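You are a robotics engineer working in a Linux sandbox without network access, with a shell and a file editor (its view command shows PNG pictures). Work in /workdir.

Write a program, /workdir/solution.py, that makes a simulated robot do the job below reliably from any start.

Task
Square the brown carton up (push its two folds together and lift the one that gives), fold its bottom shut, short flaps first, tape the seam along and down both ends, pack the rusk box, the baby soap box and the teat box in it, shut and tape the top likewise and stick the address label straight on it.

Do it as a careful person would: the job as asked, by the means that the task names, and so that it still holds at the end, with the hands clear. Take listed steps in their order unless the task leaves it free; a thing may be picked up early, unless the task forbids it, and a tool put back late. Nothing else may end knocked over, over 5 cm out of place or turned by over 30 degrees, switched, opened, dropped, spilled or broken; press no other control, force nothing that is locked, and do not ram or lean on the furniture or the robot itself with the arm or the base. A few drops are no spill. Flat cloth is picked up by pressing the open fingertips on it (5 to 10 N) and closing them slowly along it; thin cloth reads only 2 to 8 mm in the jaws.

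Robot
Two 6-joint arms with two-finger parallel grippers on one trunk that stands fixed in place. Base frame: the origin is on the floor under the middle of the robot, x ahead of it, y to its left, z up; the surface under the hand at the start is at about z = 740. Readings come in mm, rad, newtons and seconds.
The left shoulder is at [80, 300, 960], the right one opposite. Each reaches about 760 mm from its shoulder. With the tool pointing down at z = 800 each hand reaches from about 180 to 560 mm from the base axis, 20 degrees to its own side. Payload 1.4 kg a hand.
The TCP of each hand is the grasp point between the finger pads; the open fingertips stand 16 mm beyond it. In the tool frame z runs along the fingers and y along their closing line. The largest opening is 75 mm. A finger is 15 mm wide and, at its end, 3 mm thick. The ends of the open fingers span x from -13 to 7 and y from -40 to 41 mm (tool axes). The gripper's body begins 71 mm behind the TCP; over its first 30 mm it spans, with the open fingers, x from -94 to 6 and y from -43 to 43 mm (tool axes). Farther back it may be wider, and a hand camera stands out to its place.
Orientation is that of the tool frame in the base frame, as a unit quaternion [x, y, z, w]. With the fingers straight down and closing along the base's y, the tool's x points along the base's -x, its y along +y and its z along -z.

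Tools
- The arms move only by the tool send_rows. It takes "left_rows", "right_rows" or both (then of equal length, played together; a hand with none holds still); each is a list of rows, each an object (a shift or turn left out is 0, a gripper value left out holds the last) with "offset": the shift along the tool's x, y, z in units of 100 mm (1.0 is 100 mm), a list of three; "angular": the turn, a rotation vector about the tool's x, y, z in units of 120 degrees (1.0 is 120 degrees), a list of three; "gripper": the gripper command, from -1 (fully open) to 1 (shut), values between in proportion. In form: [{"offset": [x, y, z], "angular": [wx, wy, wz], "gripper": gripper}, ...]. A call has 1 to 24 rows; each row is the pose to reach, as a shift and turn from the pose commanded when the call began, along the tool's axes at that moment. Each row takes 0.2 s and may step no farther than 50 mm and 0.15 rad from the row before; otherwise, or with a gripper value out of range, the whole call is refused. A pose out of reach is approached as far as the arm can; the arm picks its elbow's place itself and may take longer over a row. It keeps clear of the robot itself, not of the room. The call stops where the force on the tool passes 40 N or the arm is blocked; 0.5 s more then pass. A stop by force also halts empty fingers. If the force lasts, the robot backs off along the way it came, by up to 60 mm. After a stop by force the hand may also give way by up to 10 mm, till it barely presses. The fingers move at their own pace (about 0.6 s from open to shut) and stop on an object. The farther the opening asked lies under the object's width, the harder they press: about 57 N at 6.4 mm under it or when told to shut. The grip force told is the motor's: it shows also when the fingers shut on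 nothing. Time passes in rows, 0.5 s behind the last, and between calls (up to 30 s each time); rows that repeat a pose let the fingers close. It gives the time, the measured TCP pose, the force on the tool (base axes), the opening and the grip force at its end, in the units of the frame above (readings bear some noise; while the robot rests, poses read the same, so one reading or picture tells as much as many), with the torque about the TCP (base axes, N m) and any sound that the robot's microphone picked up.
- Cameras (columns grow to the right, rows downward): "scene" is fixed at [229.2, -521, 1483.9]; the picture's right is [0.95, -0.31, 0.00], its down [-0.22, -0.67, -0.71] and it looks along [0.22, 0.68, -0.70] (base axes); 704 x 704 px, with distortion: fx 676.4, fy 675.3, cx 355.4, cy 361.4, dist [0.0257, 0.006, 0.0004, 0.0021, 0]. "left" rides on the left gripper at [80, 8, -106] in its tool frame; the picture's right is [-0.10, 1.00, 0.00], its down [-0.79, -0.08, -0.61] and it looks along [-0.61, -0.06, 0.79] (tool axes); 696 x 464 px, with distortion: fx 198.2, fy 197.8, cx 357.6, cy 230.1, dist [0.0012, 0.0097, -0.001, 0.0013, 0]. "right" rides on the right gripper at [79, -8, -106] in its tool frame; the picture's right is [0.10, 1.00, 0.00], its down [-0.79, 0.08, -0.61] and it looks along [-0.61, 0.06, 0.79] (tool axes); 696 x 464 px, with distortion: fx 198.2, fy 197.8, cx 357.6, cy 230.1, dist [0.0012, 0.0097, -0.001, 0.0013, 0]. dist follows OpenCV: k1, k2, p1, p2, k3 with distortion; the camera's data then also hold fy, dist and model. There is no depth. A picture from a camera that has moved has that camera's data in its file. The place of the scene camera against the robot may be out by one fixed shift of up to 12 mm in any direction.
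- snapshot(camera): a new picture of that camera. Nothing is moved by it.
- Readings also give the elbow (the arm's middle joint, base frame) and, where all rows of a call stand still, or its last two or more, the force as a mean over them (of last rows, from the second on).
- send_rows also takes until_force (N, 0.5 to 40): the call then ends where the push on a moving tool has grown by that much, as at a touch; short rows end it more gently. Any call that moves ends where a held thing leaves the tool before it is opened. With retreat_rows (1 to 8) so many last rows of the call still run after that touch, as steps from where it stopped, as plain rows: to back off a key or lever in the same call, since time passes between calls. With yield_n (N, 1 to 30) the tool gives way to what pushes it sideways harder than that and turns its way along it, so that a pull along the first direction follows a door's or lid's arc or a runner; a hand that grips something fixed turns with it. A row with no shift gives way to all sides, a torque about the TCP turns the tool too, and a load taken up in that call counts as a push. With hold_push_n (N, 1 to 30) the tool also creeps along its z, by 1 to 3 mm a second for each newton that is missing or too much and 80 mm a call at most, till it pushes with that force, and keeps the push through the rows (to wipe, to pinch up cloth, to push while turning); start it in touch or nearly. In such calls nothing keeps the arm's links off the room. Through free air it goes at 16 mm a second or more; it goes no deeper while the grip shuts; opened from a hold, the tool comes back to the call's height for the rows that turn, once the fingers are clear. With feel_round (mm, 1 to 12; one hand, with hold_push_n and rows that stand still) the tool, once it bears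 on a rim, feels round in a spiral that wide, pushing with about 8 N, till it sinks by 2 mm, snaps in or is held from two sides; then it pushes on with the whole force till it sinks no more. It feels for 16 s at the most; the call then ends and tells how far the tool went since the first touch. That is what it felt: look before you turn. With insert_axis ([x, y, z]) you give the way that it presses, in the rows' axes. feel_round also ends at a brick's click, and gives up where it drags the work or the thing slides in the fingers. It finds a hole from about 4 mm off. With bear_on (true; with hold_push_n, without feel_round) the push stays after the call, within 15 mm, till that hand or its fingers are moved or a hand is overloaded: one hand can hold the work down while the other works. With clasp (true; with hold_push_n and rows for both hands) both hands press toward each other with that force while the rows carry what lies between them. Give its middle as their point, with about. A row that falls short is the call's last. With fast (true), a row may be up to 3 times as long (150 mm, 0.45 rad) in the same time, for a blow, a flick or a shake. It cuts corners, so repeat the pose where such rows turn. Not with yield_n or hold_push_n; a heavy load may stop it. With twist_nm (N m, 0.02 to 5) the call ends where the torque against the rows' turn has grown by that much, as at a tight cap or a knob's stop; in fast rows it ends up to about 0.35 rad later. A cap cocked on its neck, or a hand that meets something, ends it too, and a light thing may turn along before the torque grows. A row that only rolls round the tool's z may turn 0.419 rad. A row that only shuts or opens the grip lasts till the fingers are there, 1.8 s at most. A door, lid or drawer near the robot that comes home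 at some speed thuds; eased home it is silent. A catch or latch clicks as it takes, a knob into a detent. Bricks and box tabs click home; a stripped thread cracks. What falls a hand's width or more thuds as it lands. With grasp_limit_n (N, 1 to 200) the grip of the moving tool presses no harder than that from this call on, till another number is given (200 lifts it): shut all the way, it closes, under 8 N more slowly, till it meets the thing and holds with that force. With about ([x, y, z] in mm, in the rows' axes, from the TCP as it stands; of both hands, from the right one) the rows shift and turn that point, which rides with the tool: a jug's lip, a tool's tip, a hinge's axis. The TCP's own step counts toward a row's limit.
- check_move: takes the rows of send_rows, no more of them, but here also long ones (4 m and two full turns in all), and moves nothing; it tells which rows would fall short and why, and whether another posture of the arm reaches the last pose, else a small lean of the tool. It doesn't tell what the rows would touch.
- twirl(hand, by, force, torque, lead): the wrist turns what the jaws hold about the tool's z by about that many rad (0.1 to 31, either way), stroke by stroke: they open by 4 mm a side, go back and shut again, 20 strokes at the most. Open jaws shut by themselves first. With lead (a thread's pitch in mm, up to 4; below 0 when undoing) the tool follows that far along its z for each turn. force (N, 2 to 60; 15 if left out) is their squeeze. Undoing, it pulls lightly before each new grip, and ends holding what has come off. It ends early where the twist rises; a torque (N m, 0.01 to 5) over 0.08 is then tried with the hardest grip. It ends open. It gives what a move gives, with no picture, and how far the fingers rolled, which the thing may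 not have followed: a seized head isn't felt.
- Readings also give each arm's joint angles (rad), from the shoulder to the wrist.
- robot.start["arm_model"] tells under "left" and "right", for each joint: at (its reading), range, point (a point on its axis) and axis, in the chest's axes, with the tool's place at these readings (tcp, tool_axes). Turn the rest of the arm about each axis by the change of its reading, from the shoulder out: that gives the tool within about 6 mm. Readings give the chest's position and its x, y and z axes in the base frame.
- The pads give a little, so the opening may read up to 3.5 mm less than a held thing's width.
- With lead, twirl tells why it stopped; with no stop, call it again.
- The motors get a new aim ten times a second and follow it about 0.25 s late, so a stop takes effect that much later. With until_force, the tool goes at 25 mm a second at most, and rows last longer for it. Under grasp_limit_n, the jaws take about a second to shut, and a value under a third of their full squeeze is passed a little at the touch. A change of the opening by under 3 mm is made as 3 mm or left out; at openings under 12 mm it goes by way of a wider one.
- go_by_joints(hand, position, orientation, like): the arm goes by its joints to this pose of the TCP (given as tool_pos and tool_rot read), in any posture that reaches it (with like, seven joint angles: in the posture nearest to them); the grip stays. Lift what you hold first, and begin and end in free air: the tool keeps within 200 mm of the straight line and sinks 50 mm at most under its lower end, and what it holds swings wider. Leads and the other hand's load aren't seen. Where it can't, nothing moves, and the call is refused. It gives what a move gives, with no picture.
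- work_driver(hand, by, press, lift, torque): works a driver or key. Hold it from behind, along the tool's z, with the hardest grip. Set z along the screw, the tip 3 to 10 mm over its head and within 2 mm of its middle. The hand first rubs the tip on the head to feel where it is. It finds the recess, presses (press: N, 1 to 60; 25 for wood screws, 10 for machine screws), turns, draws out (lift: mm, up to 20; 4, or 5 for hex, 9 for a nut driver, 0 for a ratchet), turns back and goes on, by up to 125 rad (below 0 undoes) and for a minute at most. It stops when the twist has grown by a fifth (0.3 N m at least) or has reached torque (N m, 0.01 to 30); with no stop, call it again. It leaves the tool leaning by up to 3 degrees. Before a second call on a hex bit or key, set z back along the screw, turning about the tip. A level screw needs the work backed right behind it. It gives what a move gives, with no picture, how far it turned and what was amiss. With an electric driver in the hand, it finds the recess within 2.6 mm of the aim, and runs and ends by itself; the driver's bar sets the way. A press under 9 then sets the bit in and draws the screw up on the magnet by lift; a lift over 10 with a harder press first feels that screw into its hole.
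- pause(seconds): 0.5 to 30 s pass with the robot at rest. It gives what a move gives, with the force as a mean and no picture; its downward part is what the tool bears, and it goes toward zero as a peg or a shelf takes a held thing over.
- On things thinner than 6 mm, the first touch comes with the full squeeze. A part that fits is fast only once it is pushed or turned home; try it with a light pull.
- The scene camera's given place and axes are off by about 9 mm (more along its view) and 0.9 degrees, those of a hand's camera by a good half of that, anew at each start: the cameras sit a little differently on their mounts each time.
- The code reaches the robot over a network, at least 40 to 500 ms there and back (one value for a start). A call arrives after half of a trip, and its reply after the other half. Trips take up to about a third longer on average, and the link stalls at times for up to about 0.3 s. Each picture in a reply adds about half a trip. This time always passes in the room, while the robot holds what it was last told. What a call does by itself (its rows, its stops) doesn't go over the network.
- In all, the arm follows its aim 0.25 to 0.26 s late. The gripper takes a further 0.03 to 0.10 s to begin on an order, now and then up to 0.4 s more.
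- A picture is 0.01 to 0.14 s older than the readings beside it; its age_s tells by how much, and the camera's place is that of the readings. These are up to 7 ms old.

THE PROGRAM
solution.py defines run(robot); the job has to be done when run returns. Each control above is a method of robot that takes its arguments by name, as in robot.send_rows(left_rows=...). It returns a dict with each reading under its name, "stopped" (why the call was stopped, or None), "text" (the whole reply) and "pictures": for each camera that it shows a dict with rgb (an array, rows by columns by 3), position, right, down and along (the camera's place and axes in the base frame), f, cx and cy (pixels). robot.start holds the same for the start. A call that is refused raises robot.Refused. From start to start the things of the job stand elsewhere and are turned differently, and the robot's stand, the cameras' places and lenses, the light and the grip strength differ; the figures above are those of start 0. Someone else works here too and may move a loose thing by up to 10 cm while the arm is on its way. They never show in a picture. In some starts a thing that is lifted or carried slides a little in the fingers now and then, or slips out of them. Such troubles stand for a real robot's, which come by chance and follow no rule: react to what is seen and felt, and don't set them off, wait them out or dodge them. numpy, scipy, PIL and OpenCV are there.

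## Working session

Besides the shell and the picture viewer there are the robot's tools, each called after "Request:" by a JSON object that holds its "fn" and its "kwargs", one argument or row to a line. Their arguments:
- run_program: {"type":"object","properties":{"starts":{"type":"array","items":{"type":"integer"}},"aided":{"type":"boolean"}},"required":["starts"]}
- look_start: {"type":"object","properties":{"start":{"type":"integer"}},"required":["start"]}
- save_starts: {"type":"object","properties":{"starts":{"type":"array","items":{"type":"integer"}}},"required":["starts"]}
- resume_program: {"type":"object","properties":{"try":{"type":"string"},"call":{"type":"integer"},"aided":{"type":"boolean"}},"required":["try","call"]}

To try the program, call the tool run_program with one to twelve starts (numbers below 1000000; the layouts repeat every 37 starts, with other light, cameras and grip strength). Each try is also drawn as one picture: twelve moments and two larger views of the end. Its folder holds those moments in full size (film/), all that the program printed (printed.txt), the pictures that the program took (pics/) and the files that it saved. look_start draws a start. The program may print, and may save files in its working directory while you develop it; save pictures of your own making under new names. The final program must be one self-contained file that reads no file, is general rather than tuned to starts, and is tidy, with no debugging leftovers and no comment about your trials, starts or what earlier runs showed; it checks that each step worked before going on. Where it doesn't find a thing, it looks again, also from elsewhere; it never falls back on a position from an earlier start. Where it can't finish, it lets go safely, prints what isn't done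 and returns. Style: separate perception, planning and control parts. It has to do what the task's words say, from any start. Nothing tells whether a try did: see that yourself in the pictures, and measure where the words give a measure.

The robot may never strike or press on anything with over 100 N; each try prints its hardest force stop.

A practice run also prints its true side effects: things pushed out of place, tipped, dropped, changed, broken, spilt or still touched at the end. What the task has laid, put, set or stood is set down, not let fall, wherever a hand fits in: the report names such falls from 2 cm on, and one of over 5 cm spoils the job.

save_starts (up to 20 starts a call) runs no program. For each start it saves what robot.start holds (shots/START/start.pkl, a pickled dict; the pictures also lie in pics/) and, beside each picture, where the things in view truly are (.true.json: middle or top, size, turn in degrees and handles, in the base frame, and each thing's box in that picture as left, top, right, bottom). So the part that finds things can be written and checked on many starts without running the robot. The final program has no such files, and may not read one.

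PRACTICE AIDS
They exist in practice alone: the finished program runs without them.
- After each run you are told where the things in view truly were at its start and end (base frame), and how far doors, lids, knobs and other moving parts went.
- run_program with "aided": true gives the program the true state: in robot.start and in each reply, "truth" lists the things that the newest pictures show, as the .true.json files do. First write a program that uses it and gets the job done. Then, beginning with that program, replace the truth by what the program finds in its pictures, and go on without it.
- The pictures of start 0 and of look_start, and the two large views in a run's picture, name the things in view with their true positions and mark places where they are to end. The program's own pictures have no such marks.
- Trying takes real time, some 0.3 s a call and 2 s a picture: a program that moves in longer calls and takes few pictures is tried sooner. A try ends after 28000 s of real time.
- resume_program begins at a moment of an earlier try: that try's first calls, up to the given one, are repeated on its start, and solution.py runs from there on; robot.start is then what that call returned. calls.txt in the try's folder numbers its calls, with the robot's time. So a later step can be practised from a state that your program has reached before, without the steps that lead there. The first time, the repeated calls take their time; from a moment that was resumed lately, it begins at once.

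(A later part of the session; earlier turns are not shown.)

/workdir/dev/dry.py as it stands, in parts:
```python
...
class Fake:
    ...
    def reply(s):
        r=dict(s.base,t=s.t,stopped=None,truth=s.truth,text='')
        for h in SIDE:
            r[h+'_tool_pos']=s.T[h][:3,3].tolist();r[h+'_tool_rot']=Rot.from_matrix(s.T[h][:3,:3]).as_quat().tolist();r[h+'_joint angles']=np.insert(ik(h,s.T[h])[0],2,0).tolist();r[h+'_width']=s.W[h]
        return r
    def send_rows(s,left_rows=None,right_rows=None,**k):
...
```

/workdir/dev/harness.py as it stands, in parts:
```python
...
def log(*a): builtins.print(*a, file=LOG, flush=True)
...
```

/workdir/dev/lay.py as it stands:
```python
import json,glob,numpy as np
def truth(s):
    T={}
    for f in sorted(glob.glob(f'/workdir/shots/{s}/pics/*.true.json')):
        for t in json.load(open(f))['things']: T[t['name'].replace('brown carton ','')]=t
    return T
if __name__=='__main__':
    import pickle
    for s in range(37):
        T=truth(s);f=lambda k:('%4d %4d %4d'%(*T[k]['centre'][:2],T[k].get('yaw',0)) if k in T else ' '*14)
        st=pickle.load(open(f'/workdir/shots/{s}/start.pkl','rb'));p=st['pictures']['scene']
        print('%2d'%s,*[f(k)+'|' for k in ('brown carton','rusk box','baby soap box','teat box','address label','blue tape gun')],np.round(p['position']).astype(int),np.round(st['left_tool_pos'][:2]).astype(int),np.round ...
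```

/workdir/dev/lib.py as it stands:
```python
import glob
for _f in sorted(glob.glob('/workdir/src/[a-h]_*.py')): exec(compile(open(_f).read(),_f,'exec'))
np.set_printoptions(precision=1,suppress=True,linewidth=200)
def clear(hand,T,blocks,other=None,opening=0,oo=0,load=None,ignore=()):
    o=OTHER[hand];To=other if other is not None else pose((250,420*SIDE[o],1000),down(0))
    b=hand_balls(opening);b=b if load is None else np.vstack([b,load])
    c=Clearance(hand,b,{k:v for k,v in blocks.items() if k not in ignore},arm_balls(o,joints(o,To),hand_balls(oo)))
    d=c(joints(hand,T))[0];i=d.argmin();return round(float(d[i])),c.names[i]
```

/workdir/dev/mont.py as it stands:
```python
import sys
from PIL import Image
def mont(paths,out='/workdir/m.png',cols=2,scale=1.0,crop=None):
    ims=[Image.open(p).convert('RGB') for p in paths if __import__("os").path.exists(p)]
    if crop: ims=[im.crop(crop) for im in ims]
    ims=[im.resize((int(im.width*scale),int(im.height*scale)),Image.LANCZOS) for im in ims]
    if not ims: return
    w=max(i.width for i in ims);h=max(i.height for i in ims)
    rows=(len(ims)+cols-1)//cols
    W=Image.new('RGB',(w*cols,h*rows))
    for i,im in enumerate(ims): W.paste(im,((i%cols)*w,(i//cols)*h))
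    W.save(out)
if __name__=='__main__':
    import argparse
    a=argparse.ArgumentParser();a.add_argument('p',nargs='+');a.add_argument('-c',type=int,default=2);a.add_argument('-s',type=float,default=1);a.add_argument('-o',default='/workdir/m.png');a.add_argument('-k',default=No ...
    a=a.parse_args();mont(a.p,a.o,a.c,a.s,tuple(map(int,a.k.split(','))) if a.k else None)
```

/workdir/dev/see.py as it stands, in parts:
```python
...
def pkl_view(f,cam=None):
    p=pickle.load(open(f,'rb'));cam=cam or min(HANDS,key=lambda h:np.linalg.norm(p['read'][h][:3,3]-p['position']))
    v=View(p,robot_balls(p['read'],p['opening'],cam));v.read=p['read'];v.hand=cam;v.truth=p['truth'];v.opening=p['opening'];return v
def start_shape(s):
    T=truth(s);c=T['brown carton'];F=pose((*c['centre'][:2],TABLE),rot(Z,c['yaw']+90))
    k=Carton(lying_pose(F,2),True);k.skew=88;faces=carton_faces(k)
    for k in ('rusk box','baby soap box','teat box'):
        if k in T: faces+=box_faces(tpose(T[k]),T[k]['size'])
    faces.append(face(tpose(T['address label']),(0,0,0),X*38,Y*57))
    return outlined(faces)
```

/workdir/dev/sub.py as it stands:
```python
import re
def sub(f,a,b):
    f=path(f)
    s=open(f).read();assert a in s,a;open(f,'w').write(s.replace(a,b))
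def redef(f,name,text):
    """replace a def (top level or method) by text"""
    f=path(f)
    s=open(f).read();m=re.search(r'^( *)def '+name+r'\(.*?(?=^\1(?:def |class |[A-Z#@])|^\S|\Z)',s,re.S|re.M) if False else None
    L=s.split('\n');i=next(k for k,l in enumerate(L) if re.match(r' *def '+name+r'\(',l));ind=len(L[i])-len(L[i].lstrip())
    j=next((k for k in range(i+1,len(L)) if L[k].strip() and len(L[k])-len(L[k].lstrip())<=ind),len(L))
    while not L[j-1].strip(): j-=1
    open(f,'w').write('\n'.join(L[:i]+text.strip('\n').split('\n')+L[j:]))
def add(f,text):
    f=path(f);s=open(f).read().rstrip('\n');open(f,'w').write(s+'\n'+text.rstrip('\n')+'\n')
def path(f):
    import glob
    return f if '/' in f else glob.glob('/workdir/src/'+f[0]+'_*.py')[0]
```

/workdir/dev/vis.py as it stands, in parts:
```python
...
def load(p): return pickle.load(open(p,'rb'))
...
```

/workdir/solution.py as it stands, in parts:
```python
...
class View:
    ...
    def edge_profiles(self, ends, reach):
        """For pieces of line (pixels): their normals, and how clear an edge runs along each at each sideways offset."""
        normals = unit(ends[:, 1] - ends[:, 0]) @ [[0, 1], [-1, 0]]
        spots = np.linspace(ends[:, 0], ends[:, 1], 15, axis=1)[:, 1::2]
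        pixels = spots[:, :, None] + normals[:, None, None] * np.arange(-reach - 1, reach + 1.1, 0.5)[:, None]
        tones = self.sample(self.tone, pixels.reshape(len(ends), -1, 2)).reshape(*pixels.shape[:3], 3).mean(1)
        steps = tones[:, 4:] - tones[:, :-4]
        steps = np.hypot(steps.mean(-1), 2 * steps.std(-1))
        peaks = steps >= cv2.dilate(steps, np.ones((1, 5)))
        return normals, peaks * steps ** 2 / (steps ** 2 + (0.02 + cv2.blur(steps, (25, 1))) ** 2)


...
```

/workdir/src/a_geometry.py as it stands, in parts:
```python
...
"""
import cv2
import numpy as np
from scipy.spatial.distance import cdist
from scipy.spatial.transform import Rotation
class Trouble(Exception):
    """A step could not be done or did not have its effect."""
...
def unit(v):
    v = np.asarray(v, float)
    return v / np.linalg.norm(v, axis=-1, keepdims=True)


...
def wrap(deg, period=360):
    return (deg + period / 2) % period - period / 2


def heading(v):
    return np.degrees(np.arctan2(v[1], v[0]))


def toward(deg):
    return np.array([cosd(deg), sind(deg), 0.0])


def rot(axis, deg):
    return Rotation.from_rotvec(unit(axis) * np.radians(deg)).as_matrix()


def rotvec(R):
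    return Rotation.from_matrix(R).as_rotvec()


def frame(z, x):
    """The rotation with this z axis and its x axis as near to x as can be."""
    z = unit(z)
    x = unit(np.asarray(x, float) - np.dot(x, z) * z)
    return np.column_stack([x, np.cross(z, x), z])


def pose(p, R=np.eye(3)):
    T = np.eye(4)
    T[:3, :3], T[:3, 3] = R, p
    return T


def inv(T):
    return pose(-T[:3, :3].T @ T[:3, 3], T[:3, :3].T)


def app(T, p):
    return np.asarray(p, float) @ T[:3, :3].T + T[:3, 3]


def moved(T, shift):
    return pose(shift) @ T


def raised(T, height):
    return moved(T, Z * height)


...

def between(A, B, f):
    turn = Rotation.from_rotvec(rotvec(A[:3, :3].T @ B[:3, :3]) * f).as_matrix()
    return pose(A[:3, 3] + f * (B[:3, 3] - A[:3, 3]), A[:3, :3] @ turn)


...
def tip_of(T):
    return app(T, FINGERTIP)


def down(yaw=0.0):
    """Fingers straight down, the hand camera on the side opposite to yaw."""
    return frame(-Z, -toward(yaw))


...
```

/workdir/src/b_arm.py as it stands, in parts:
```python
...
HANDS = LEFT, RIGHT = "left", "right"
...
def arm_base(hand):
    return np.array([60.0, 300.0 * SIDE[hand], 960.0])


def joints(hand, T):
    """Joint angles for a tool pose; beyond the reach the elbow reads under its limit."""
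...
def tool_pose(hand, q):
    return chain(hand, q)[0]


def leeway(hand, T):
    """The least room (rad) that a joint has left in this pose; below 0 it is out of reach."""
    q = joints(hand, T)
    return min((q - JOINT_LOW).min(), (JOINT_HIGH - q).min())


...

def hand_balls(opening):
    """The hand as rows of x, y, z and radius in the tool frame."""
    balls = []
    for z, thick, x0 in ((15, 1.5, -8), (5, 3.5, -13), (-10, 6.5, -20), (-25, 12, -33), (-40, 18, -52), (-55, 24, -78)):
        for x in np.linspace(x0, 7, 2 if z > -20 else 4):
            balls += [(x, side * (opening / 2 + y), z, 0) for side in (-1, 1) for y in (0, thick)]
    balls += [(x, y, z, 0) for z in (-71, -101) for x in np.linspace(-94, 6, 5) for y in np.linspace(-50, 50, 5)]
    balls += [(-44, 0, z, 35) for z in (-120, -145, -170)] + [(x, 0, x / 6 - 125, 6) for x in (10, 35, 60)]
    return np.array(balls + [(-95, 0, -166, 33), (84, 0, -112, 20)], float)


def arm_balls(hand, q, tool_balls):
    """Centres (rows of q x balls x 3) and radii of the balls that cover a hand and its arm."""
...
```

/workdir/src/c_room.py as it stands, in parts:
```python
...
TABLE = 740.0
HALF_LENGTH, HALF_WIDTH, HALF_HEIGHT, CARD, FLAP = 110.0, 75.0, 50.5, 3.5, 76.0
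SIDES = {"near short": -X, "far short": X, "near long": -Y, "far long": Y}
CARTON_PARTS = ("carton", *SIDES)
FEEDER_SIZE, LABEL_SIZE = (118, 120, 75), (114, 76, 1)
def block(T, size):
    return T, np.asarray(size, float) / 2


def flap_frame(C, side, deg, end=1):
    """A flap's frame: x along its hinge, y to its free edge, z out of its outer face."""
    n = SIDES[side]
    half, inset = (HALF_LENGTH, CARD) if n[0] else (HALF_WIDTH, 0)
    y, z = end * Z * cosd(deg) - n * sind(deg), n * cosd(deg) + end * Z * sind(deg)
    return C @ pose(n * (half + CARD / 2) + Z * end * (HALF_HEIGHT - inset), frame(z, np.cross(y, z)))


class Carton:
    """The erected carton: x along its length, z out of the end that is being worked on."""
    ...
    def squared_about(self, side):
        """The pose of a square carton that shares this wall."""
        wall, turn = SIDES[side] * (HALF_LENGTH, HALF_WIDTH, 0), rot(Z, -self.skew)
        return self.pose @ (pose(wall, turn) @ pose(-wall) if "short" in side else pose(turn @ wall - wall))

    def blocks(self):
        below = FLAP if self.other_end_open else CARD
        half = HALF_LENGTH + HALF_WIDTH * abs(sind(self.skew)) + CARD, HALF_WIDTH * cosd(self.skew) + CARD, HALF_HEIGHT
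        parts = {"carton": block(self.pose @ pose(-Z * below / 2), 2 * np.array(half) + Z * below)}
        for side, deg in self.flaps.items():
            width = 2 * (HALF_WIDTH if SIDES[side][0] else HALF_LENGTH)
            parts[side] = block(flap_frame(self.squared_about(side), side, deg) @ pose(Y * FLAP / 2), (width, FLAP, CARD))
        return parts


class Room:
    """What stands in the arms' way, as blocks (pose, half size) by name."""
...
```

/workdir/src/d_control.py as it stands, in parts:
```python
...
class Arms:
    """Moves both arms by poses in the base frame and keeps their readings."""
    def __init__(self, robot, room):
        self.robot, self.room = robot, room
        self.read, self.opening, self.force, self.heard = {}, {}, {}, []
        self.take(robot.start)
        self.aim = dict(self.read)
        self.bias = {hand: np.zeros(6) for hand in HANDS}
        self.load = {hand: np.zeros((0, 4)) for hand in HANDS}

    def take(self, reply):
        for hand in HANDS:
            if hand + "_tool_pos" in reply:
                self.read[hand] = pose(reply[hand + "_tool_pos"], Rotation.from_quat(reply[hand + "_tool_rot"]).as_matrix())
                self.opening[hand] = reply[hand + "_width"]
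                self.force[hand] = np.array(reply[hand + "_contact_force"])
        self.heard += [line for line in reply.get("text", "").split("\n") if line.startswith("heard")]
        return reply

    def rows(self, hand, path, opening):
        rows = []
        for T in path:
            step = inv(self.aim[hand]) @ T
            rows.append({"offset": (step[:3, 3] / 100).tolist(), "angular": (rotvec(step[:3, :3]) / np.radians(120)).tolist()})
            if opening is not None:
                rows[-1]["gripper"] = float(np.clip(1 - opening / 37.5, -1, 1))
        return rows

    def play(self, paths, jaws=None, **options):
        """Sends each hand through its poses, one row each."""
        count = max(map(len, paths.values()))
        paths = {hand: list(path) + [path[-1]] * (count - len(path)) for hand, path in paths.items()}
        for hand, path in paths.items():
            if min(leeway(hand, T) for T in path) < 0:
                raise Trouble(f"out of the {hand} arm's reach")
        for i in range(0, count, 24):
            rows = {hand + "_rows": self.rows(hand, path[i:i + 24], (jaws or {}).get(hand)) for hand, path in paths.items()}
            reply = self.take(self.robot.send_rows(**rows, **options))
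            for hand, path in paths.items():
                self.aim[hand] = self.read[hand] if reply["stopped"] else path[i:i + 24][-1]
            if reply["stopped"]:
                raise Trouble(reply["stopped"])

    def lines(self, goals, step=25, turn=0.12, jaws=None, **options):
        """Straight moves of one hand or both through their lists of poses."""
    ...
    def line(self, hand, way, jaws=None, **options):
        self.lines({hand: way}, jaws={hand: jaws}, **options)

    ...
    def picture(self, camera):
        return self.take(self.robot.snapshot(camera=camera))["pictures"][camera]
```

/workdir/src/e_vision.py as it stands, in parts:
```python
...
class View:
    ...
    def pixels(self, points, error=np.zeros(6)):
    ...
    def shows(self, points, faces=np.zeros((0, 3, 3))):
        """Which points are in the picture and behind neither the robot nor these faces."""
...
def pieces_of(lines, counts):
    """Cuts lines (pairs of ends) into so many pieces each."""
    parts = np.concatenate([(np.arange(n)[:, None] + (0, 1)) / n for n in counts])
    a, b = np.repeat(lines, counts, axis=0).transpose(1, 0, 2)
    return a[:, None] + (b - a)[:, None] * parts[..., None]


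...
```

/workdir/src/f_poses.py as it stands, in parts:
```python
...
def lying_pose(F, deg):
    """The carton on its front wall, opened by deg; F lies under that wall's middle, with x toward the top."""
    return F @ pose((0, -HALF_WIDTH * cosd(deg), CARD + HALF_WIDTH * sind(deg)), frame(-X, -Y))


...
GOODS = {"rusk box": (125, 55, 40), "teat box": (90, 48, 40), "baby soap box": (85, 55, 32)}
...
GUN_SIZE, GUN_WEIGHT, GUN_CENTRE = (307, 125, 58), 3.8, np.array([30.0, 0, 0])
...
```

```bash
cd /workdir
python3 - <<'E'
import sys; sys.path.insert(0,'/workdir/dev')
from see import *
v=pkl_view('runs/077_start35/left8.pkl',LEFT);lines,faces=start_shape(35)
P=pieces_of(lines,1+(np.linalg.norm(lines[:,1]-lines[:,0],axis=1)/16).astype(int)).mean(1);p=np.array([[310.,170,780],[391,178,772]])
print(v.pixels(p),v.shows(p),v.shows(p,faces));c,r=v.balls;d=np.linalg.norm(c-v.camera[:3,3],axis=1)-r;print(np.sort(d)[:5])
print([l[2] for l in pickle.load(open('/tmp/D.pkl','rb'))[35,LEFT]][8])
E
```

```text
[[338.2  -7.7]
 [483.4   4.6]] [False False] [False False]
[57.6 59.3 64.2 68.7 68.9]
[-4.4  5.6  1.7  3.6  1.9  0.3]
```

```bash
cd /workdir; python3 - <<'E'
import sys; sys.path.insert(0,'/workdir/dev')
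from sub import *
sub('b','''def hand_balls(''','''class Calibration:
    """How an arm truly differs from its readings: the joints' offsets, a shift of its base, a shift and turn of its camera."""

    SPREAD = np.array([0.5, 0.6, 0.8, 3.5, 2, 2, 2, 2, 2, 3.5, 3.5, 3.5, 0.35, 0.35, 0.35])

    def __init__(self, hand, errors=np.zeros(15)):
        self.hand, self.errors, self.offsets = hand, errors, np.radians(errors[:6])
        home = pose(arm_base(hand) + 220 * X, down())
        self.shift = errors[6:9] + (home - tool_pose(hand, joints(hand, home) + self.offsets))[:3, 3]

    def nudged(self, change):
        return Calibration(self.hand, self.errors + change)

    def true(self, reading):
        return moved(tool_pose(self.hand, joints(self.hand, reading) + self.offsets), self.shift)

    def camera(self, reading, given):
        return self.true(reading) @ inv(reading) @ given @ nudged(np.eye(4), self.errors[9:])

    def command(self, T):
        """What to command for the true pose T; at a joint's limit only the fingertips' place is made good."""
        exact = tool_pose(self.hand, joints(self.hand, moved(T, -self.shift)) - self.offsets)
        for part in np.linspace(0, 1, 6):
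            command = between(exact, T, part)
            command = moved(command, tip_of(T) - tip_of(self.true(command)))
            if leeway(self.hand, command) > 0.02:
                return command
        if leeway(self.hand, T) < 0:
            raise Trouble(f"out of the {self.hand} arm's reach")
        return T


def hand_balls(''')
sub('a','''def between(''','''def nudged(T, change):
    """The pose, shifted by three numbers and turned in its place by three more, a rotation vector."""
    return pose(T[:3, 3] + change[:3], Rotation.from_rotvec(np.radians(change[3:6])).as_matrix() @ T[:3, :3])


def change_from(A, B):
    return np.r_[B[:3, 3] - A[:3, 3], np.degrees(rotvec(B[:3, :3] @ A[:3, :3].T))]


def between(''')
sub('d','''        self.read, self.opening, self.force, self.heard = {}, {}, {}, []
        self.take(robot.start)
        self.aim = dict(self.read)
''','''        self.calibration = {hand: Calibration(hand) for hand in HANDS}
        self.reading, self.read, self.opening, self.heard = {}, {}, {}, []
        self.take(robot.start)
        self.command, self.aim = dict(self.reading), dict(self.read)
''')
redef('d','take','''
    def take(self, reply):
        for hand in HANDS:
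            if hand + "_tool_pos" in reply:
                self.reading[hand] = pose(reply[hand + "_tool_pos"], Rotation.from_quat(reply[hand + "_tool_rot"]).as_matrix())
                self.read[hand] = self.calibration[hand].true(self.reading[hand])
                self.opening[hand] = reply[hand + "_width"]
        self.heard += [line for line in reply.get("text", "").split("\\n") if line.startswith("heard")]
        return reply

    def recalibrate(self, hand, calibration):
        self.calibration[hand] = calibration
        self.read[hand], self.aim[hand] = calibration.true(self.reading[hand]), calibration.true(self.command[hand])
''')
sub('d',"step = inv(self.aim[hand]) @ T","step = inv(self.command[hand]) @ T")
redef('d','play','''
    def play(self, paths, jaws=None, **options):
        """Sends each hand through its poses, one row each."""
        commands = {hand: [self.calibration[hand].command(T) for T in path] for hand, path in paths.items()}
        for i in range(0, max(map(len, paths.values())), 24):
            rows = {hand + "_rows": self.rows(hand, path[i:i + 24], (jaws or {}).get(hand)) for hand, path in commands.items()}
            stopped = self.take(self.robot.send_rows(**rows, **options))["stopped"]
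            for hand in paths:
                self.command[hand] = self.reading[hand] if stopped else commands[hand][i:i + 24][-1]
                self.aim[hand] = self.read[hand] if stopped else paths[hand][i:i + 24][-1]
            if stopped:
                raise Trouble(stopped)
''')
sub('c','''    def blocks(self):
        below''','''    def nudged(self, change):
        """A copy with changes to its pose (six numbers), its skew and its four flaps."""
        other = Carton(nudged(self.pose, change), self.other_end_open)
        other.skew = self.skew + change[6]
        other.flaps = {side: deg + more for (side, deg), more in zip(self.flaps.items(), change[7:])}
        return other

    def panels(self):
        """Each wall and each flap as a thin block."""
        panels = []
        for side, n in SIDES.items():
            C = self.squared_about(side)
            distance, half = (HALF_LENGTH, HALF_WIDTH) if n[0] else (HALF_WIDTH, HALF_LENGTH)
            panels.append(block(C @ pose(n * (distance + CARD / 2), frame(n, Z)), (2 * HALF_HEIGHT, 2 * half, CARD)))
            for F in flap_frame(C, side, self.flaps[side]), flap_frame(C, side, 0 if self.other_end_open else 90, -1):
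                panels.append(block(F @ pose(Y * FLAP / 2), (2 * half - 8 * abs(n[0]), FLAP, CARD)))
        return panels

    def blocks(self):
        below''')
E
cat > src/e_vision.py <<'E'
# -------------------------------------------------------------- perception

class View:
    """A hand camera's picture, with the balls that cover the robot as it then stood."""

    def __init__(self, picture, hand, reading, balls):
        self.rgb, self.hand, self.reading, self.balls = picture["rgb"], hand, reading, balls
        self.tone = cv2.GaussianBlur(np.log(self.rgb.astype(np.float32) + 20), (0, 0), 0.7)
        self.given = self.camera = pose(picture["position"], frame(picture["along"], picture["right"]))
        self.focal, self.middle = (picture["f"], picture.get("fy", picture["f"])), (picture["cx"], picture["cy"])
        self.distortion = picture.get("dist", np.zeros(5))

    def nudged(self, change):
        other = copy.copy(self)
        other.camera = nudged(self.camera, change)
        return other

    def pixels(self, points):
        x, y, depth = np.moveaxis(app(inv(self.camera), points), -1, 0)
        x, y = np.clip([x, y] / np.maximum(depth, 0.001), -3, 3)
        k1, k2, p1, p2, k3 = self.distortion
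        r = x * x + y * y
        radial = 1 + r * (k1 + r * (k2 + r * k3))
        bent = [x * radial + 2 * p1 * x * y + p2 * (r + 2 * x * x), y * radial + p1 * (r + 2 * y * y) + 2 * p2 * x * y]
        return np.stack(bent, -1) * self.focal + self.middle

    def shows(self, points, blocks):
        """Which points are in the picture and behind neither the robot nor these blocks."""
        eye, pixels = self.camera[:3, 3], self.pixels(points)
        seen = ((pixels > 6) & (pixels < np.subtract(self.rgb.shape[1::-1], 7))).all(1)
        centres, radii = self.balls[0] - eye, self.balls[1]
        along = unit(points - eye) @ centres.T
        nearest = np.clip(along, 0, np.linalg.norm(points - eye, axis=1)[:, None])
        seen &= ((centres ** 2).sum(1) + nearest * (nearest - 2 * along) > radii ** 2).all(1)
        return seen & in_sight(eye, points, blocks)

    def sample(self, image, pixels):
        return cv2.remap(image, pixels.astype(np.float32), None, cv2.INTER_LINEAR, borderMode=cv2.BORDER_REPLICATE)

    def edge_profiles(self, ends, reach):
        """For pieces of line (pixels): their normals, and how clear an edge runs along each at each sideways offset."""
        normals = unit(ends[:, 1] - ends[:, 0]) @ [[0, 1], [-1, 0]]
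        spots = np.linspace(ends[:, 0], ends[:, 1], 15, axis=1)[:, 1::2]
        pixels = spots[:, :, None] + normals[:, None, None] * np.arange(-reach - 1, reach + 1.1, 0.5)[:, None]
        tones = self.sample(self.tone, pixels.reshape(len(ends), -1, 2)).reshape(*pixels.shape[:3], 3).mean(1)
        steps = tones[:, 4:] - tones[:, :-4]
        steps = np.hypot(steps.mean(-1), 2 * steps.std(-1))
        peaks = steps >= cv2.dilate(steps, np.ones((1, 5)))
        return normals, peaks * steps ** 2 / (steps ** 2 + (0.02 + cv2.blur(steps, (25, 1))) ** 2)


def in_sight(eye, points, blocks):
    seen = np.ones(len(points), bool)
    for T, half in blocks:
        start, rays = app(inv(T), eye), (points - eye) @ T[:3, :3] + 1e-9
        inner = np.maximum(half - 0.6, 0) * np.sign(rays)
        seen &= np.maximum(((-inner - start) / rays).max(1), 0) >= np.minimum(((inner - start) / rays).min(1), 1)
    return seen


def edges_of(blocks):
    """The blocks' edges as pairs of ends, but for the very short ones."""
    corners = np.array([(x, y, z) for x in (-1, 1) for y in (-1, 1) for z in (-1, 1)])
    edges = np.array([(a, b) for a in corners for b in corners if (a <= b).all() and (b - a).sum() == 2])
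    return np.concatenate([app(T, edges[(edges[:, 1] - edges[:, 0]) @ half > 5] * half) for T, half in blocks])


def pieces_of(lines, counts):
    """Cuts lines into so many pieces each."""
    index = np.arange(counts.sum()) - np.repeat(counts.cumsum() - counts, counts)
    parts = (index[:, None] + (0, 1)) / np.repeat(counts, counts)[:, None]
    a, b = np.repeat(lines, counts, axis=0).transpose(1, 0, 2)
    return a[:, None] + (b - a)[:, None] * parts[..., None]


def fit_round(view, shape, screens, root, state, scatter):
    """One search for the state that lays a shape's lines on the picture's edges.

    root @ state gives the shape's numbers and, last, the camera's six; a priori the state is standard normal.
    The search starts from states strewn by 'scatter'.  It tells the best, its information matrix and its quality.
    """
    def projected(s):
        return view.nudged(root[-6:] @ s).pixels(pieces_of(shape(root[:-6] @ s)[0], counts))

    lines, blocks = shape(root[:-6] @ state)
    counts = 1 + (np.linalg.norm(lines[:, 1] - lines[:, 0], axis=1) / 16).astype(int)
    ends = projected(state)
    lengths = np.linalg.norm(ends[:, 1] - ends[:, 0], axis=1)
    used = view.nudged(root[-6:] @ state).shows(pieces_of(lines, counts).mean(1), blocks + screens) & (lengths > 1)
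    if used.sum() < 8:
        return state, np.eye(len(state)), 0.0
    shifts = np.stack([(projected(state + step) - ends)[used].mean(1) * 100 for step in np.eye(len(state)) / 100], -1)
    reach = int(8 + min(2.5 * scatter * np.median(np.linalg.norm(shifts, axis=-1)), 50))
    normals, edges = view.edge_profiles(ends[used], reach)
    slopes, worth = (shifts * normals[..., None]).sum(1), np.minimum(lengths[used] / 8, 1)
    rows, grid = np.arange(len(edges)), np.arange(-reach, reach + 0.1, 0.5)
    moves = np.random.default_rng(0).normal(size=(6 * reach - 47, len(state))) * scatter
    moves[0] = 0
    for width in np.geomspace(1 + reach / 10, 1, 10):
        kernel = np.exp(-((grid[:, None] - grid) / width) ** 2 / 2)
        mass = edges @ kernel + 1e-9
        at = np.clip(np.rint(2 * (moves @ slopes.T + reach)), 0, len(grid) - 1).astype(int)
        weights = (mass / (mass + 0.3))[rows, at] * worth / width ** 2 / 2
        information = (slopes.T * weights[:, None]) @ slopes + np.eye(len(state))
        pulls = (weights * (edges * grid @ kernel / mass)[rows, at]) @ slopes - state
        moves = np.linalg.solve(information, pulls[..., None])[..., 0]
    support = np.minimum(mass, 1)[rows, at] @ worth - ((state + moves) ** 2).sum(1) / 4
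    best = support.argmax()
    return state + moves[best], information[best], support[best] / (worth.sum() + 2)


def fit(view, shape, screens, doubt):
    """The numbers that lay a shape (a function of them, giving lines and blocks) on the picture, their covariance and quality."""
    values, vectors = np.linalg.eigh(doubt)
    root = (vectors * np.sqrt(np.abs(values)))[:, values > 1e-6]
    state = np.zeros(root.shape[1])
    for scatter in (1, 0.3, 0, 0):
        state, information, quality = fit_round(view, shape, screens, root, state, scatter)
    return root @ state, root @ np.linalg.solve(information, root.T), quality
E
sed -i 's/^import cv2$/import copy\n\nimport cv2/' src/a_geometry.py
python3 - <<'E'
import sys; sys.path.insert(0,'/workdir/dev')
from see import *
# colour statistics of things' tops in the start pictures (scene-independent crops)
import colorsys
ims=[]
for s in (3,9,12,22,33,8):
    st=pickle.load(open(f'/workdir/shots/{s}/start.pkl','rb'))
    for h in HANDS:
        rgb=st['pictures'][h]['rgb'];T={t['name']:t for t in json.load(open(f'/workdir/shots/{s}/pics/000_{h}.true.json'))['things']};hsv=cv2.cvtColor(cv2.blur(rgb,(3,3)),cv2.COLOR_RGB2HSV_FULL).astype(float);o=[]
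        for k in ('rusk box','baby soap box','teat box','blue tape gun','brown carton back wall'):
            if k in T:
                l,t,r,b=T[k]['box'];c=hsv[t:b,l:r].reshape(-1,3);H=c[:,0]*360/256
                m={'r':c[:,1]>np.percentile(c[:,1],80),'b':(H>200)&(c[:,1]>60),'t':(H>140)&(H<215)&(c[:,1]>60)}[k[0]] if 'wall' not in k else c[:,2]>60
                if m.sum()>5: o.append(f'{k[:4]} {np.median(H[m]):.0f} {np.median(c[m,1]):.0f} {np.median(c[m,2]):.0f}')
        c=hsv.reshape(-1,3);w=(c[:,0]>10)&(c[:,0]<30)&(c[:,1]>110)&(c[:,2]>60)
        print(s,h[0],'wood',np.percentile(c[w]*(360/256,1,1),(50,97),axis=0).round().astype(int).ravel(),*o,sep='|')
E
```

```text
3|l|wood|[ 28 144  94  30 192 123]|rusk 28 209 151|baby 357 88 156|teat 172 121 89|brow 30 129 96
3|r|wood|[ 30 143 109  32 193 156]|rusk 30 202 156|baby 359 83 168|teat 167 112 93|brow 31 125 111
9|l|wood|[ 30 132 149  32 157 197]|rusk 31 188 238|baby 353 70 211|teat 179 104 154|brow 32 111 158
9|r|wood|[ 30 127 143  31 188 198]|rusk 31 186 217|baby 345 69 184|teat 184 110 148|brow 32 102 146
12|l|wood|[ 30 138 102  32 190 130]|rusk 30 202 171|baby 357 76 173|teat 167 120 93|brow 31 125 106
12|r|wood|[ 30 139 109  32 196 141]|rusk 30 200 165|baby 357 71 178|teat 165 82 103|brow 31 123 109
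22|l|wood|[ 30 132 101  32 196 150]|rusk 31 197 181|baby 349 73 172|teat 177 98 101|brow 31 109 116
22|r|wood|[ 28 130 137  31 188 198]|rusk 30 192 206|baby 350 74 198|teat 176 98 118|brow 31 110 135
33|l|wood|[ 31 133 120  32 160 147]|rusk 30 172 136|baby 356 62 192|teat 167 78 113Traceback (most recent call last):
  File "<stdin>", line 12, in <module>
KeyError: 'box'
```

```bash
cd /workdir; cat >> src/e_vision.py <<'E'


def grain(image):
    """How clear an edge there is at each pixel, split by its direction into two signed parts."""
    dy, dx = np.gradient(np.atleast_3d(image), axis=(0, 1))
    power = (dx * dx + dy * dy).sum(-1)
    scale = power + cv2.blur(power, (11, 11)) + 0.0003
    return [cv2.GaussianBlur(part.sum(-1) / scale, (0, 0), 1) for part in (dx * dx - dy * dy, 2 * dx * dy)]


def likely_places(view, top, outline, tint, screens, span, turns, cell=3.0):
    """Shifts and turns of a level outline, last known at the pose top, that lay it on edges and on its own colour."""
    rim = int(np.linalg.norm(np.vstack(outline), axis=1).max() / cell) + 10
    ticks = np.arange(-span - rim * cell, span + rim * cell, cell)
    shifts = np.stack(np.meshgrid(ticks, ticks, 0.0), -1)[:, :, 0]
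    ground = top[:3, 3] + shifts
    seen = view.shows(ground.reshape(-1, 3), screens).reshape(ground.shape[:2])
    if not seen.any():
        return []
    pixels = view.pixels(ground)
    layers = [part * seen for part in grain(view.sample(view.tone, pixels))]
    if tint:
        hue, saturation, value = cv2.split(cv2.cvtColor(view.sample(np.exp(view.tone) - 19, pixels), cv2.COLOR_RGB2HSV))
        (mid_hue, hue_range), (pale, strong), dim = tint
        layers.append(seen & (abs(wrap(hue - mid_hue)) < hue_range) & (pale <= saturation) & (saturation < strong)
                      & (value > dim * np.percentile(view.rgb.max(-1), 70)))
    scores = []
    for turn in turns:
        mask = np.zeros((2 * rim + 1,) * 2, np.float32)
        for polygon in outline:
            cv2.fillPoly(mask, [np.rint(16 * (rim + (polygon @ (rot(Z, turn) @ top[:3, :3]).T)[:, :2] / cell)).astype(np.int32)], 1, shift=4)
        mask = cv2.GaussianBlur(mask, (0, 0), 0.8)
        found = [cv2.filter2D(layer.astype(np.float32), -1, pattern)[rim:-rim, rim:-rim]
                 for layer, pattern in zip(layers, [*grain(mask), mask - cv2.GaussianBlur(mask, (0, 0), 6)])]
        scores.append(np.maximum(found[0] + found[1], 0) * (found[2] if tint else 1))
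    scores = np.array(scores)
    peaks = np.argwhere((scores == maximum_filter(scores, (3, 9, 9))) & (scores > 0.4 * scores.max()) & (scores > 0))
    return [np.r_[shifts[rim + row, rim + column], 0, 0, turns[i]] for i, row, column in sorted(peaks, key=lambda at: -scores[tuple(at)])[:5]]


def rectangle(middle, length, width):
    return np.array([(-1, -1, 0), (1, -1, 0), (1, 1, 0), (-1, 1, 0)]) * (length / 2, width / 2, 0) + middle


def circle(middle, radius):
    return np.array([toward(deg) for deg in range(0, 360, 15)]) * radius + middle


GUN_BLUE = [rectangle((-87, -17, 12), 134, 30), circle((38, 11, 24), 38)]
GUN_LINES = np.concatenate([np.stack([ring, np.roll(ring, 1, 0)], 1) for ring in GUN_BLUE + [circle((38, 11, 24), 52)]])
TINTS = {"label": ((0, 181), (0, 0.3), 0.8),            # hue and its range, saturation from and to, least brightness
         "rusk box": ((30, 12), (0.63, 1), 0.9),
         "baby soap box": ((350, 22), (0.15, 0.5), 0.9),
         "teat box": ((176, 25), (0.22, 1), 0.3),
         "gun": ((216, 16), (0.3, 1), 0.3)}
CAMERA_NOISE = np.array([1.6, 1.6, 1.6, 0.3, 0.3, 0.3])
GOOD_FIT = 0.4


class Eyes:
    """Finds things with the hand cameras.  One Kalman filter holds the doubt about them and about both arms."""

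    def __init__(self, arms):
        self.arms, self.room = arms, arms.room
        sizes = {LEFT: 15, RIGHT: 15, "carton": 11, **dict.fromkeys(TINTS, 6)}
        self.slots = dict(zip(sizes, np.split(np.arange(sum(sizes.values())), np.cumsum([*sizes.values()]))))
        self.doubt = np.zeros((sum(sizes.values()),) * 2)
        for hand in HANDS:
            self.distrust(hand, Calibration.SPREAD)

    def distrust(self, name, spread):
        slot = self.slots[name]
        self.doubt[slot], self.doubt[:, slot] = 0, 0
        self.doubt[slot[:len(spread)], slot[:len(spread)]] = np.square(spread)

    def view(self, hand):
        arms = self.arms
        picture, parts = arms.picture(hand), []
        for h in HANDS:
            balls = hand_balls(arms.opening[h])
            balls[:, 3] = np.maximum(balls[:, 3], 5 - 0.11 * balls[:, 2])
            parts.append(arm_balls(h, joints(h, arms.read[h]), balls[balls[:, 0] < 8] if h == hand else balls))
        return View(picture, hand, arms.reading[hand], (np.hstack([c for c, _ in parts])[0], np.hstack([r for _, r in parts])))

    def shape(self, name, change):
        if name == "carton":
            blocks = self.room.carton.nudged(change).panels()
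        else:
            T, half = self.room.things[name]
            blocks = [(nudged(T, change), half)]
        return (app(blocks[0][0], GUN_LINES), []) if name == "gun" else (edges_of(blocks), blocks)

    def screens(self, name):
        own = CARTON_PARTS if name == "carton" else (name,)
        return [b for other, b in self.room.blocks().items() if other not in (*own, "table", "board")]

    def places(self, view, name, span, turn):
        """Changes that take a thing to where the picture seems to show it."""
        if name == "gun":
            top, outline = raised(self.room.things[name][0], 18), GUN_BLUE
        else:
            corners = self.shape(name, np.zeros(11))[0].reshape(-1, 3)
            corners = corners[corners[:, 2] > corners[:, 2].max() - 12]
            middle, size, yaw = cv2.minAreaRect(corners[:, :2].astype(np.float32))
            top, outline = pose((*middle, np.percentile(corners[:, 2], 75)), rot(Z, yaw)), [rectangle(0, *size)]
        return likely_places(view, top, outline, TINTS.get(name), self.screens(name), span,
                             np.arange(-turn, turn + 1, 5 if name == "carton" else 10))

    def sight(self, view, name, span=0, turn=0):
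        """Fits a thing to a picture, searching so far round its last place, and learns from the fit; tells if it was seen."""
        calibration, slot = self.arms.calibration[view.hand], self.slots[name]
        view.camera = calibration.camera(view.reading, view.given)
        effect = np.zeros((len(slot) + 6, len(self.doubt)))
        effect[:-6, slot] = np.eye(len(slot))
        effect[-6:, self.slots[view.hand]] = np.transpose([
            10 * change_from(view.camera, calibration.nudged(step).camera(view.reading, view.given)) for step in np.eye(15) / 10])
        prior = effect @ self.doubt @ effect.T + np.diag(np.r_[np.zeros(len(slot)), CAMERA_NOISE ** 2])
        leaps = [np.pad(leap, (0, len(slot) - 6)) for leap in (self.places(view, name, span, turn) if span else [np.zeros(6)])]
        fits = [(*fit(view, lambda change: self.shape(name, leap + change), self.screens(name), prior), leap) for leap in leaps]
        change, posterior, quality, leap = max(fits, key=lambda found: found[2], default=(None, None, 0, None))
        sight_note(self, view, name, fits)
        if quality < GOOD_FIT:
            return False
        gain = self.doubt @ effect.T @ np.linalg.pinv(prior, 1e-9, hermitian=True)
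        self.doubt -= gain @ (prior - posterior) @ gain.T
        changes = gain @ change
        changes[slot] += leap
        self.adopt(changes)
        return True

    def adopt(self, changes):
        for name, slot in self.slots.items():
            if name in HANDS:
                self.arms.recalibrate(name, self.arms.calibration[name].nudged(changes[slot]))
            elif name == "carton" and self.room.carton:
                vars(self.room.carton).update(vars(self.room.carton.nudged(changes[slot])))
            elif name in self.room.things:
                T, half = self.room.things[name]
                self.room.things[name] = nudged(T, changes[slot]), half
E
sed -i 's/^from scipy.spatial.distance/from scipy.ndimage import maximum_filter\nfrom scipy.spatial.distance/' src/a_geometry.py
cat > dev/see.py <<'E'
from lib import *
import lib,pickle,json,glob,time
from lay import truth
class Still:
    def __init__(s,start): s.start=start;s.next=None
    def snapshot(s,camera): return s.next or s.start
FITS=[]
lib.sight_note=lambda eyes,view,name,fits: FITS.__setitem__(slice(None),fits)
def eyes_at(s):
    r=Still(pickle.load(open(f'/workdir/shots/{s%37}/start.pkl','rb')));return Eyes(Arms(r,Room()))
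def pkl_view(e,f,cam=None):
    p=pickle.load(open(f,'rb'));cam=cam or min(HANDS,key=lambda h:np.linalg.norm(p['read'][h][:3,3]-p['position']));r={'pictures':{cam:p}}
    if 'jpg' in p: p['rgb']=cv2.imdecode(p['jpg'],1)
    for h in HANDS: T=p['read'][h];r.update({h+'_tool_pos':T[:3,3],h+'_tool_rot':Rotation.from_matrix(T[:3,:3]).as_quat(),h+'_width':p['opening'][h]})
    e.arms.robot.next=r;v=e.view(cam);v.truth=p['truth'];v.p=p;return v
def draw(e,v,names,col=(0,255,0),im=None,k=2,err=np.zeros(6)):
    v.camera=e.arms.calibration[v.hand].camera(v.reading,v.given);v=v.nudged(err)
    if im is None: im=cv2.resize(np.clip(v.rgb*(100/v.rgb.mean()),0,255).astype(np.uint8),None,fx=k,fy=k,interpolation=cv2.INTER_CUBIC)
    for n in names:
        lines,blocks=e.shape(n,np.zeros(11))
        P=pieces_of(lines,1+(np.linalg.norm(lines[:,1]-lines[:,0],axis=1)/7).astype(int)).mean(1)
        for p in v.pixels(P[v.shows(P,blocks+e.screens(n))]): cv2.circle(im,tuple(np.round(((p+.5)*k-.5)*4).astype(int).tolist()),3,col,-1,cv2.LINE_AA,2)
    return im
def save(ims,cols=2,scale=1,out='/workdir/m.png'):
    h=max(i.shape[0] for i in ims);w=max(i.shape[1] for i in ims);rows=-(-len(ims)//cols);W=np.zeros((h*rows,w*cols,3),np.uint8)
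    for i,im in enumerate(ims): W[i//cols*h:i//cols*h+im.shape[0],i%cols*w:i%cols*w+im.shape[1]]=im
    cv2.imwrite(out,cv2.resize(W,None,fx=scale,fy=scale,interpolation=cv2.INTER_AREA)[:,:,::-1])
def tpose(t): return pose(t['centre'],rot(Z,t['yaw']))
TN={'label':'address label','gun':'blue tape gun','carton':'brown carton'}
def miss(e,n,T):
    t=T.get(TN.get(n,n))
    if not t: return None
    if n=='carton': C=e.room.carton.squared_about('near long')@pose(-Y*76.75)
    else: C=e.room.things[n][0]
    return np.r_[(C[:3,3]-t['centre'])[:2],wrap(heading(C[:3,0])-t['yaw']+90*(n=='label'),180)]
E
cat > /tmp/a.py <<'E'
import sys; sys.path.insert(0,'/workdir/dev')
from see import *
SZ={**GOODS,'label':LABEL_SIZE,'gun':GUN_SIZE}
for s in range(0,37,2):
    T=truth(s);o=[];t0=time.time()
    for h in HANDS:
        e=eyes_at(s);v=e.view(h)
        for n in (['carton','label',*GOODS] if h==LEFT else ['carton']):
            if n=='carton': e.room.carton=Carton(lying_pose(pose((450,0,TABLE)),2),True);e.room.carton.skew=88
            else: e.room.things[n]=block(pose((450,150,TABLE+(75 if n=='label' else SZ[n][2]/2))),SZ[n])
            e.distrust(n,(12,12,0,0,0,5));ok=e.sight(v,n,300 if n=='carton' else 380,90 if n in GOODS else 60);m=miss(e,n,T)
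            o.append(f"{n[:2]} {''.join('%d '%(100*f[2]) for f in FITS)}"+(f"[{np.linalg.norm(m[:2]):.0f},{m[2]:.0f}]" if ok and m is not None else '?' if ok else 'NO'))
            if not ok:
                if n=='carton': e.room.carton=None
                else: del e.room.things[n]
    print(s,*o,round(time.time()-t0),sep='|')
E
python3 /tmp/a.py
```

```text
0|ca 58 34 29 30 36 [7,-0]|la 82 60 43 [11,-0]|ru 73 73 [6,-0]|te 64 [10,1]|ba 76 74 [8,0]|ca 55 45 34 53 52 [23,-4]|11
2|ca 38 60 41 37 40 [4,1]|la 84 [8,1]|ru 70 70 [2,1]|te 76 [7,1]|ba 74 74 [5,1]|ca 45 43 32 33 33 [7,4]|10
4|ca 57 58 38 56 39 [10,-0]|la 36 69 59 32 41 [19,1]|ru 67 65 [8,-1]|te 55 43 53 59 36 [7,-4]|ba 75 75 [12,-0]|ca 39 37 53 39 45 [10,-5]|10
6|ca 56 30 33 57 32 [13,1]|la 83 [2,1]|ru 64 64 [9,1]|te 67 [7,1]|ba 67 67 [7,1]|ca 57 39 38 43 42 [10,1]|10
8|ca 55 38 31 30 32 ?|la 74 63 54 56 43 [21,3]|ru 64 64 64 64 42 [5,4]|te 35 35 29 31 23 NO|ba 70 70 47 45 [8,2]|ca 57 38 47 44 36 ?|13
10|ca 56 37 40 56 38 [56,5]|la 26 29 34 33 32 NO|ru 64 64 61 [31,5]|te NO|ba NO|ca 52 32 37 37 31 [5,3]|10
12|ca 61 36 39 58 57 [22,-3]|la 74 50 [21,-2]|ru 68 68 [9,-3]|te 74 37 23 [12,-3]|ba 35 59 60 38 [16,-2]|ca 49 48 42 37 36 [9,-2]|11
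14|ca 36 59 35 27 60 [19,3]|la 84 [9,3]|ru 64 64 [7,3]|te 75 [4,3]|ba 68 68 [4,2]|ca 56 35 42 53 37 [3,3]|13
16|ca 44 31 32 61 33 [10,-1]|la 80 [14,-2]|ru 65 32 [6,-1]|te 74 [9,-3]|ba 79 79 [9,-1]|ca 34 39 57 53 38 [12,0]|11
18|ca 34 43 40 29 35 [407,3]|la 38 49 42 54 51 [163,2]|ru 55 49 47 38 32 [59,4]|te 33 30 33 29 29 NO|ba 42 49 [30,4]|ca 37 32 39 29 35 NO|13
20|ca 34 59 35 25 31 [3,1]|la 83 [17,1]|ru 68 68 [7,1]|te 50 33 [40,0]|ba 76 76 [9,1]|ca 53 50 54 41 37 [12,0]|12
22|ca 56 55 30 34 36 [2,-1]|la 66 71 [5,-1]|ru 73 73 [1,-0]|te 60 60 30 49 [4,-4]|ba 82 82 [2,-1]|ca 60 42 42 45 57 [6,0]|12
24|ca 59 58 39 34 34 [2,-0]|la 85 [7,-0]|ru 76 76 [2,-0]|te 66 68 [3,-0]|ba 74 74 41 [4,-1]|ca 55 39 41 36 33 [4,1]|12
26|ca 56 54 36 33 31 [7,1]|la 81 [21,0]|ru 70 70 68 68 [10,1]|te 58 33 [14,-1]|ba 72 72 [14,1]|ca 58 47 61 32 53 [11,1]|12
28|ca 55 27 54 34 31 [9,-1]|la 49 76 [8,-1]|ru 75 75 [9,-1]|te 68 [7,-1]|ba 71 70 [7,-1]|ca 56 38 36 30 30 [10,1]|12
30|ca 51 27 34 27 34 [9,-2]|la 79 [9,-1]|ru 77 76 [4,-1]|te 50 [8,-1]|ba 71 71 [6,-0]|ca 33 51 37 30 34 [12,-1]|11
32|ca 38 38 36 57 38 [18,3]|la 74 74 54 55 [17,2]|ru 72 72 [7,2]|te 61 67 68 [8,1]|ba 73 73 [10,0]|ca 52 47 49 39 37 [5,3]|11
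34|ca 65 39 63 37 42 [9,-1]|la 82 65 [12,-1]|ru 70 69 [4,-2]|te 70 28 59 [6,-1]|ba 73 73 38 [8,-2]|ca 65 37 43 34 47 [6,2]|12
36|ca 38 58 59 29 28 [14,-2]|la 79 [11,-2]|ru 64 63 [4,-3]|te 61 [3,-3]|ba 72 72 [7,-3]|ca 57 46 40 40 56 [24,-5]|15
```

```bash
cd /workdir; df -h . | tail -1; du -sh runs; for r in 070 071; do sed -n '/^def trial/,$p' runs/${r}_start6/solution.py; done; tail -22 runs/071_start6/log.txt | cut -c1-200; python3 - <<'E'
import sys; sys.path.insert(0,'/workdir/dev')
from mont import mont
mont(['/workdir/runs/070_start6/a_right.png'],crop=(0,0,400,300),scale=2,cols=1)
E
```

```text
/dev/vda        252G  2.6G   79G   4% /
825M	runs
def trial(robot):
    job = begin(robot, '069_start6', 364); arms = job.arms
    C = job.room.carton.pose
    arms.travel(RIGHT, pose((430, -60, 960), aimed(35, 50)), jaws=75); shot(job, 'right', 'top')
    L = pose((520, 190, 815))
    T = L @ put((-41, 0, 0), aimed(60, 0, 90))
    arms.travel(LEFT, moved(T, -X * 40), jaws=36); lab(job, 'before', 'left', 'right')
    arms.line(LEFT, T, step=8)
    arms.grip(LEFT, 0); lab(job, 'shut', 'left')
    arms.line(LEFT, moved(T, (-30, 0, 5)), step=6); lab(job, 'a', 'right')
    arms.line(LEFT, moved(T, (-60, 0, 40)), step=8); lab(job, 'b', 'right')
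    arms.line(LEFT, moved(T, (-70, 0, 130)), step=12); lab(job, 'c', 'right', 'left', 'scene')
    mark(job, 'held')


def trial(robot):
    job = begin(robot, '070_start6', 380); arms = job.arms
    job.eyes.find_carton(job.room.carton); C = job.room.carton.pose; log(facing(C))
    del job.room.things['label']
    rub = lambda x, y, z=0: C @ put((x, y - 30, TOP + z), aimed(32, 135), (7, 0, 16))
    hold = lambda x, z: C @ put((x, -30, TOP + z), aimed(60, 0, -90 * 0 + 90))
    arms.travel(RIGHT, rub(100, -50, 60), jaws=0)
    arms.load[LEFT] = np.array([(0, 0, 70, 45), (0, 0, 100, 40.)])
    arms.travel(LEFT, hold(-17, 100)); lab(job, 'above', 'right')
    arms.load[LEFT] = np.zeros((0, 4))
    for z in (66, 50, 30, 14, 7):
        arms.line(LEFT, hold(57 - np.sqrt(97 ** 2 - z ** 2), z), step=6); lab(job, f'z{z}', *(['right'] if z == 7 else []))
    arms.line(RIGHT, rub(45, 0, 15)); job.press(RIGHT, rub(45, 0), 6); lab(job, 'dab')
    job.press(RIGHT, rub(0, 0), 6); lab(job, 'rub', 'right')
    arms.grip(LEFT, 14); lab(job, 'open', 'left')
    arms.line(LEFT, hold(-60, 9), step=4); lab(job, 'back1', 'left')
    arms.line(LEFT, hold(-100, 14), step=6); lab(job, 'back2', 'left')
    job.press(RIGHT, rub(-50, 0), 6); lab(job, 'rub2')
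    arms.line(RIGHT, rub(0, 30, 70)); lab(job, 'done', 'right', 'left')
    mark(job, 'stuck')


137.0
[782] 384 above [-15,-30,103] [96,-75,65] w0.3 ('[13,-28,72]', -134.0, 43, [879.0, 954.0])
[784] 385 z66 [-14,-29,67] [96,-75,65] w0.3 ('[15,-29,38]', -134.0, 42, [845.0, 919.0])
[786] 386 z50 [-25,-30,51] [96,-75,65] w0.3 ('[9,-28,30]', -134.0, 31, [845.0, 903.0])
[788] 387 z30 [-34,-31,31] [96,-75,65] w0.3 ('[4,-28,20]', -134.0, 18, [845.0, 883.0])
[789] 388 z14 [-37,-31,17] [96,-75,65] w0.3 ('[3,-28,12]', -134.0, 5, [845.0, 869.0])
[791] 390 z7 [-37,-31,13] [96,-75,65] w0.3 ('[3,-28,10]', -134.0, 1, [845.0, 865.0])
[794] 392 dab [-37,-31,13] [39,-30,5] w0.3 ('[3,-28,10]', -134.0, 1, [845.0, 865.0])
[796] 394 rub [-37,-31,13] [24,-26,4] w0.3 ('[3,-28,10]', -134.0, 1, [845.0, 865.0])
[799] 396 open [-36,-31,13] [23,-25,4] w14.2 ('[1,-28,6]', -134.0, 1, [845.0, 858.0])
[802] 398 back1 [-57,-31,11] [20,-24,4] w14.2 ('[-4,-26,2]', -134.0, 1, [845.0, 849.0])
[804] 400 back2 [-100,-31,12] [20,-24,4] w14.2 ('[-4,-26,2]', -134.0, 1, [845.0, 849.0])
[808] 401 rub2 [-100,-31,12] [-36,-15,6] w14.2 ('[-59,-16,2]', -135.0, 1, [845.0, 849.0])
[809] 404 done [-100,-31,12] [-5,6,76] w14.2 ('[-59,-16,0]', -135.0, 0, [845.0, 845.0])
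== stuck: call 404 t 809
```

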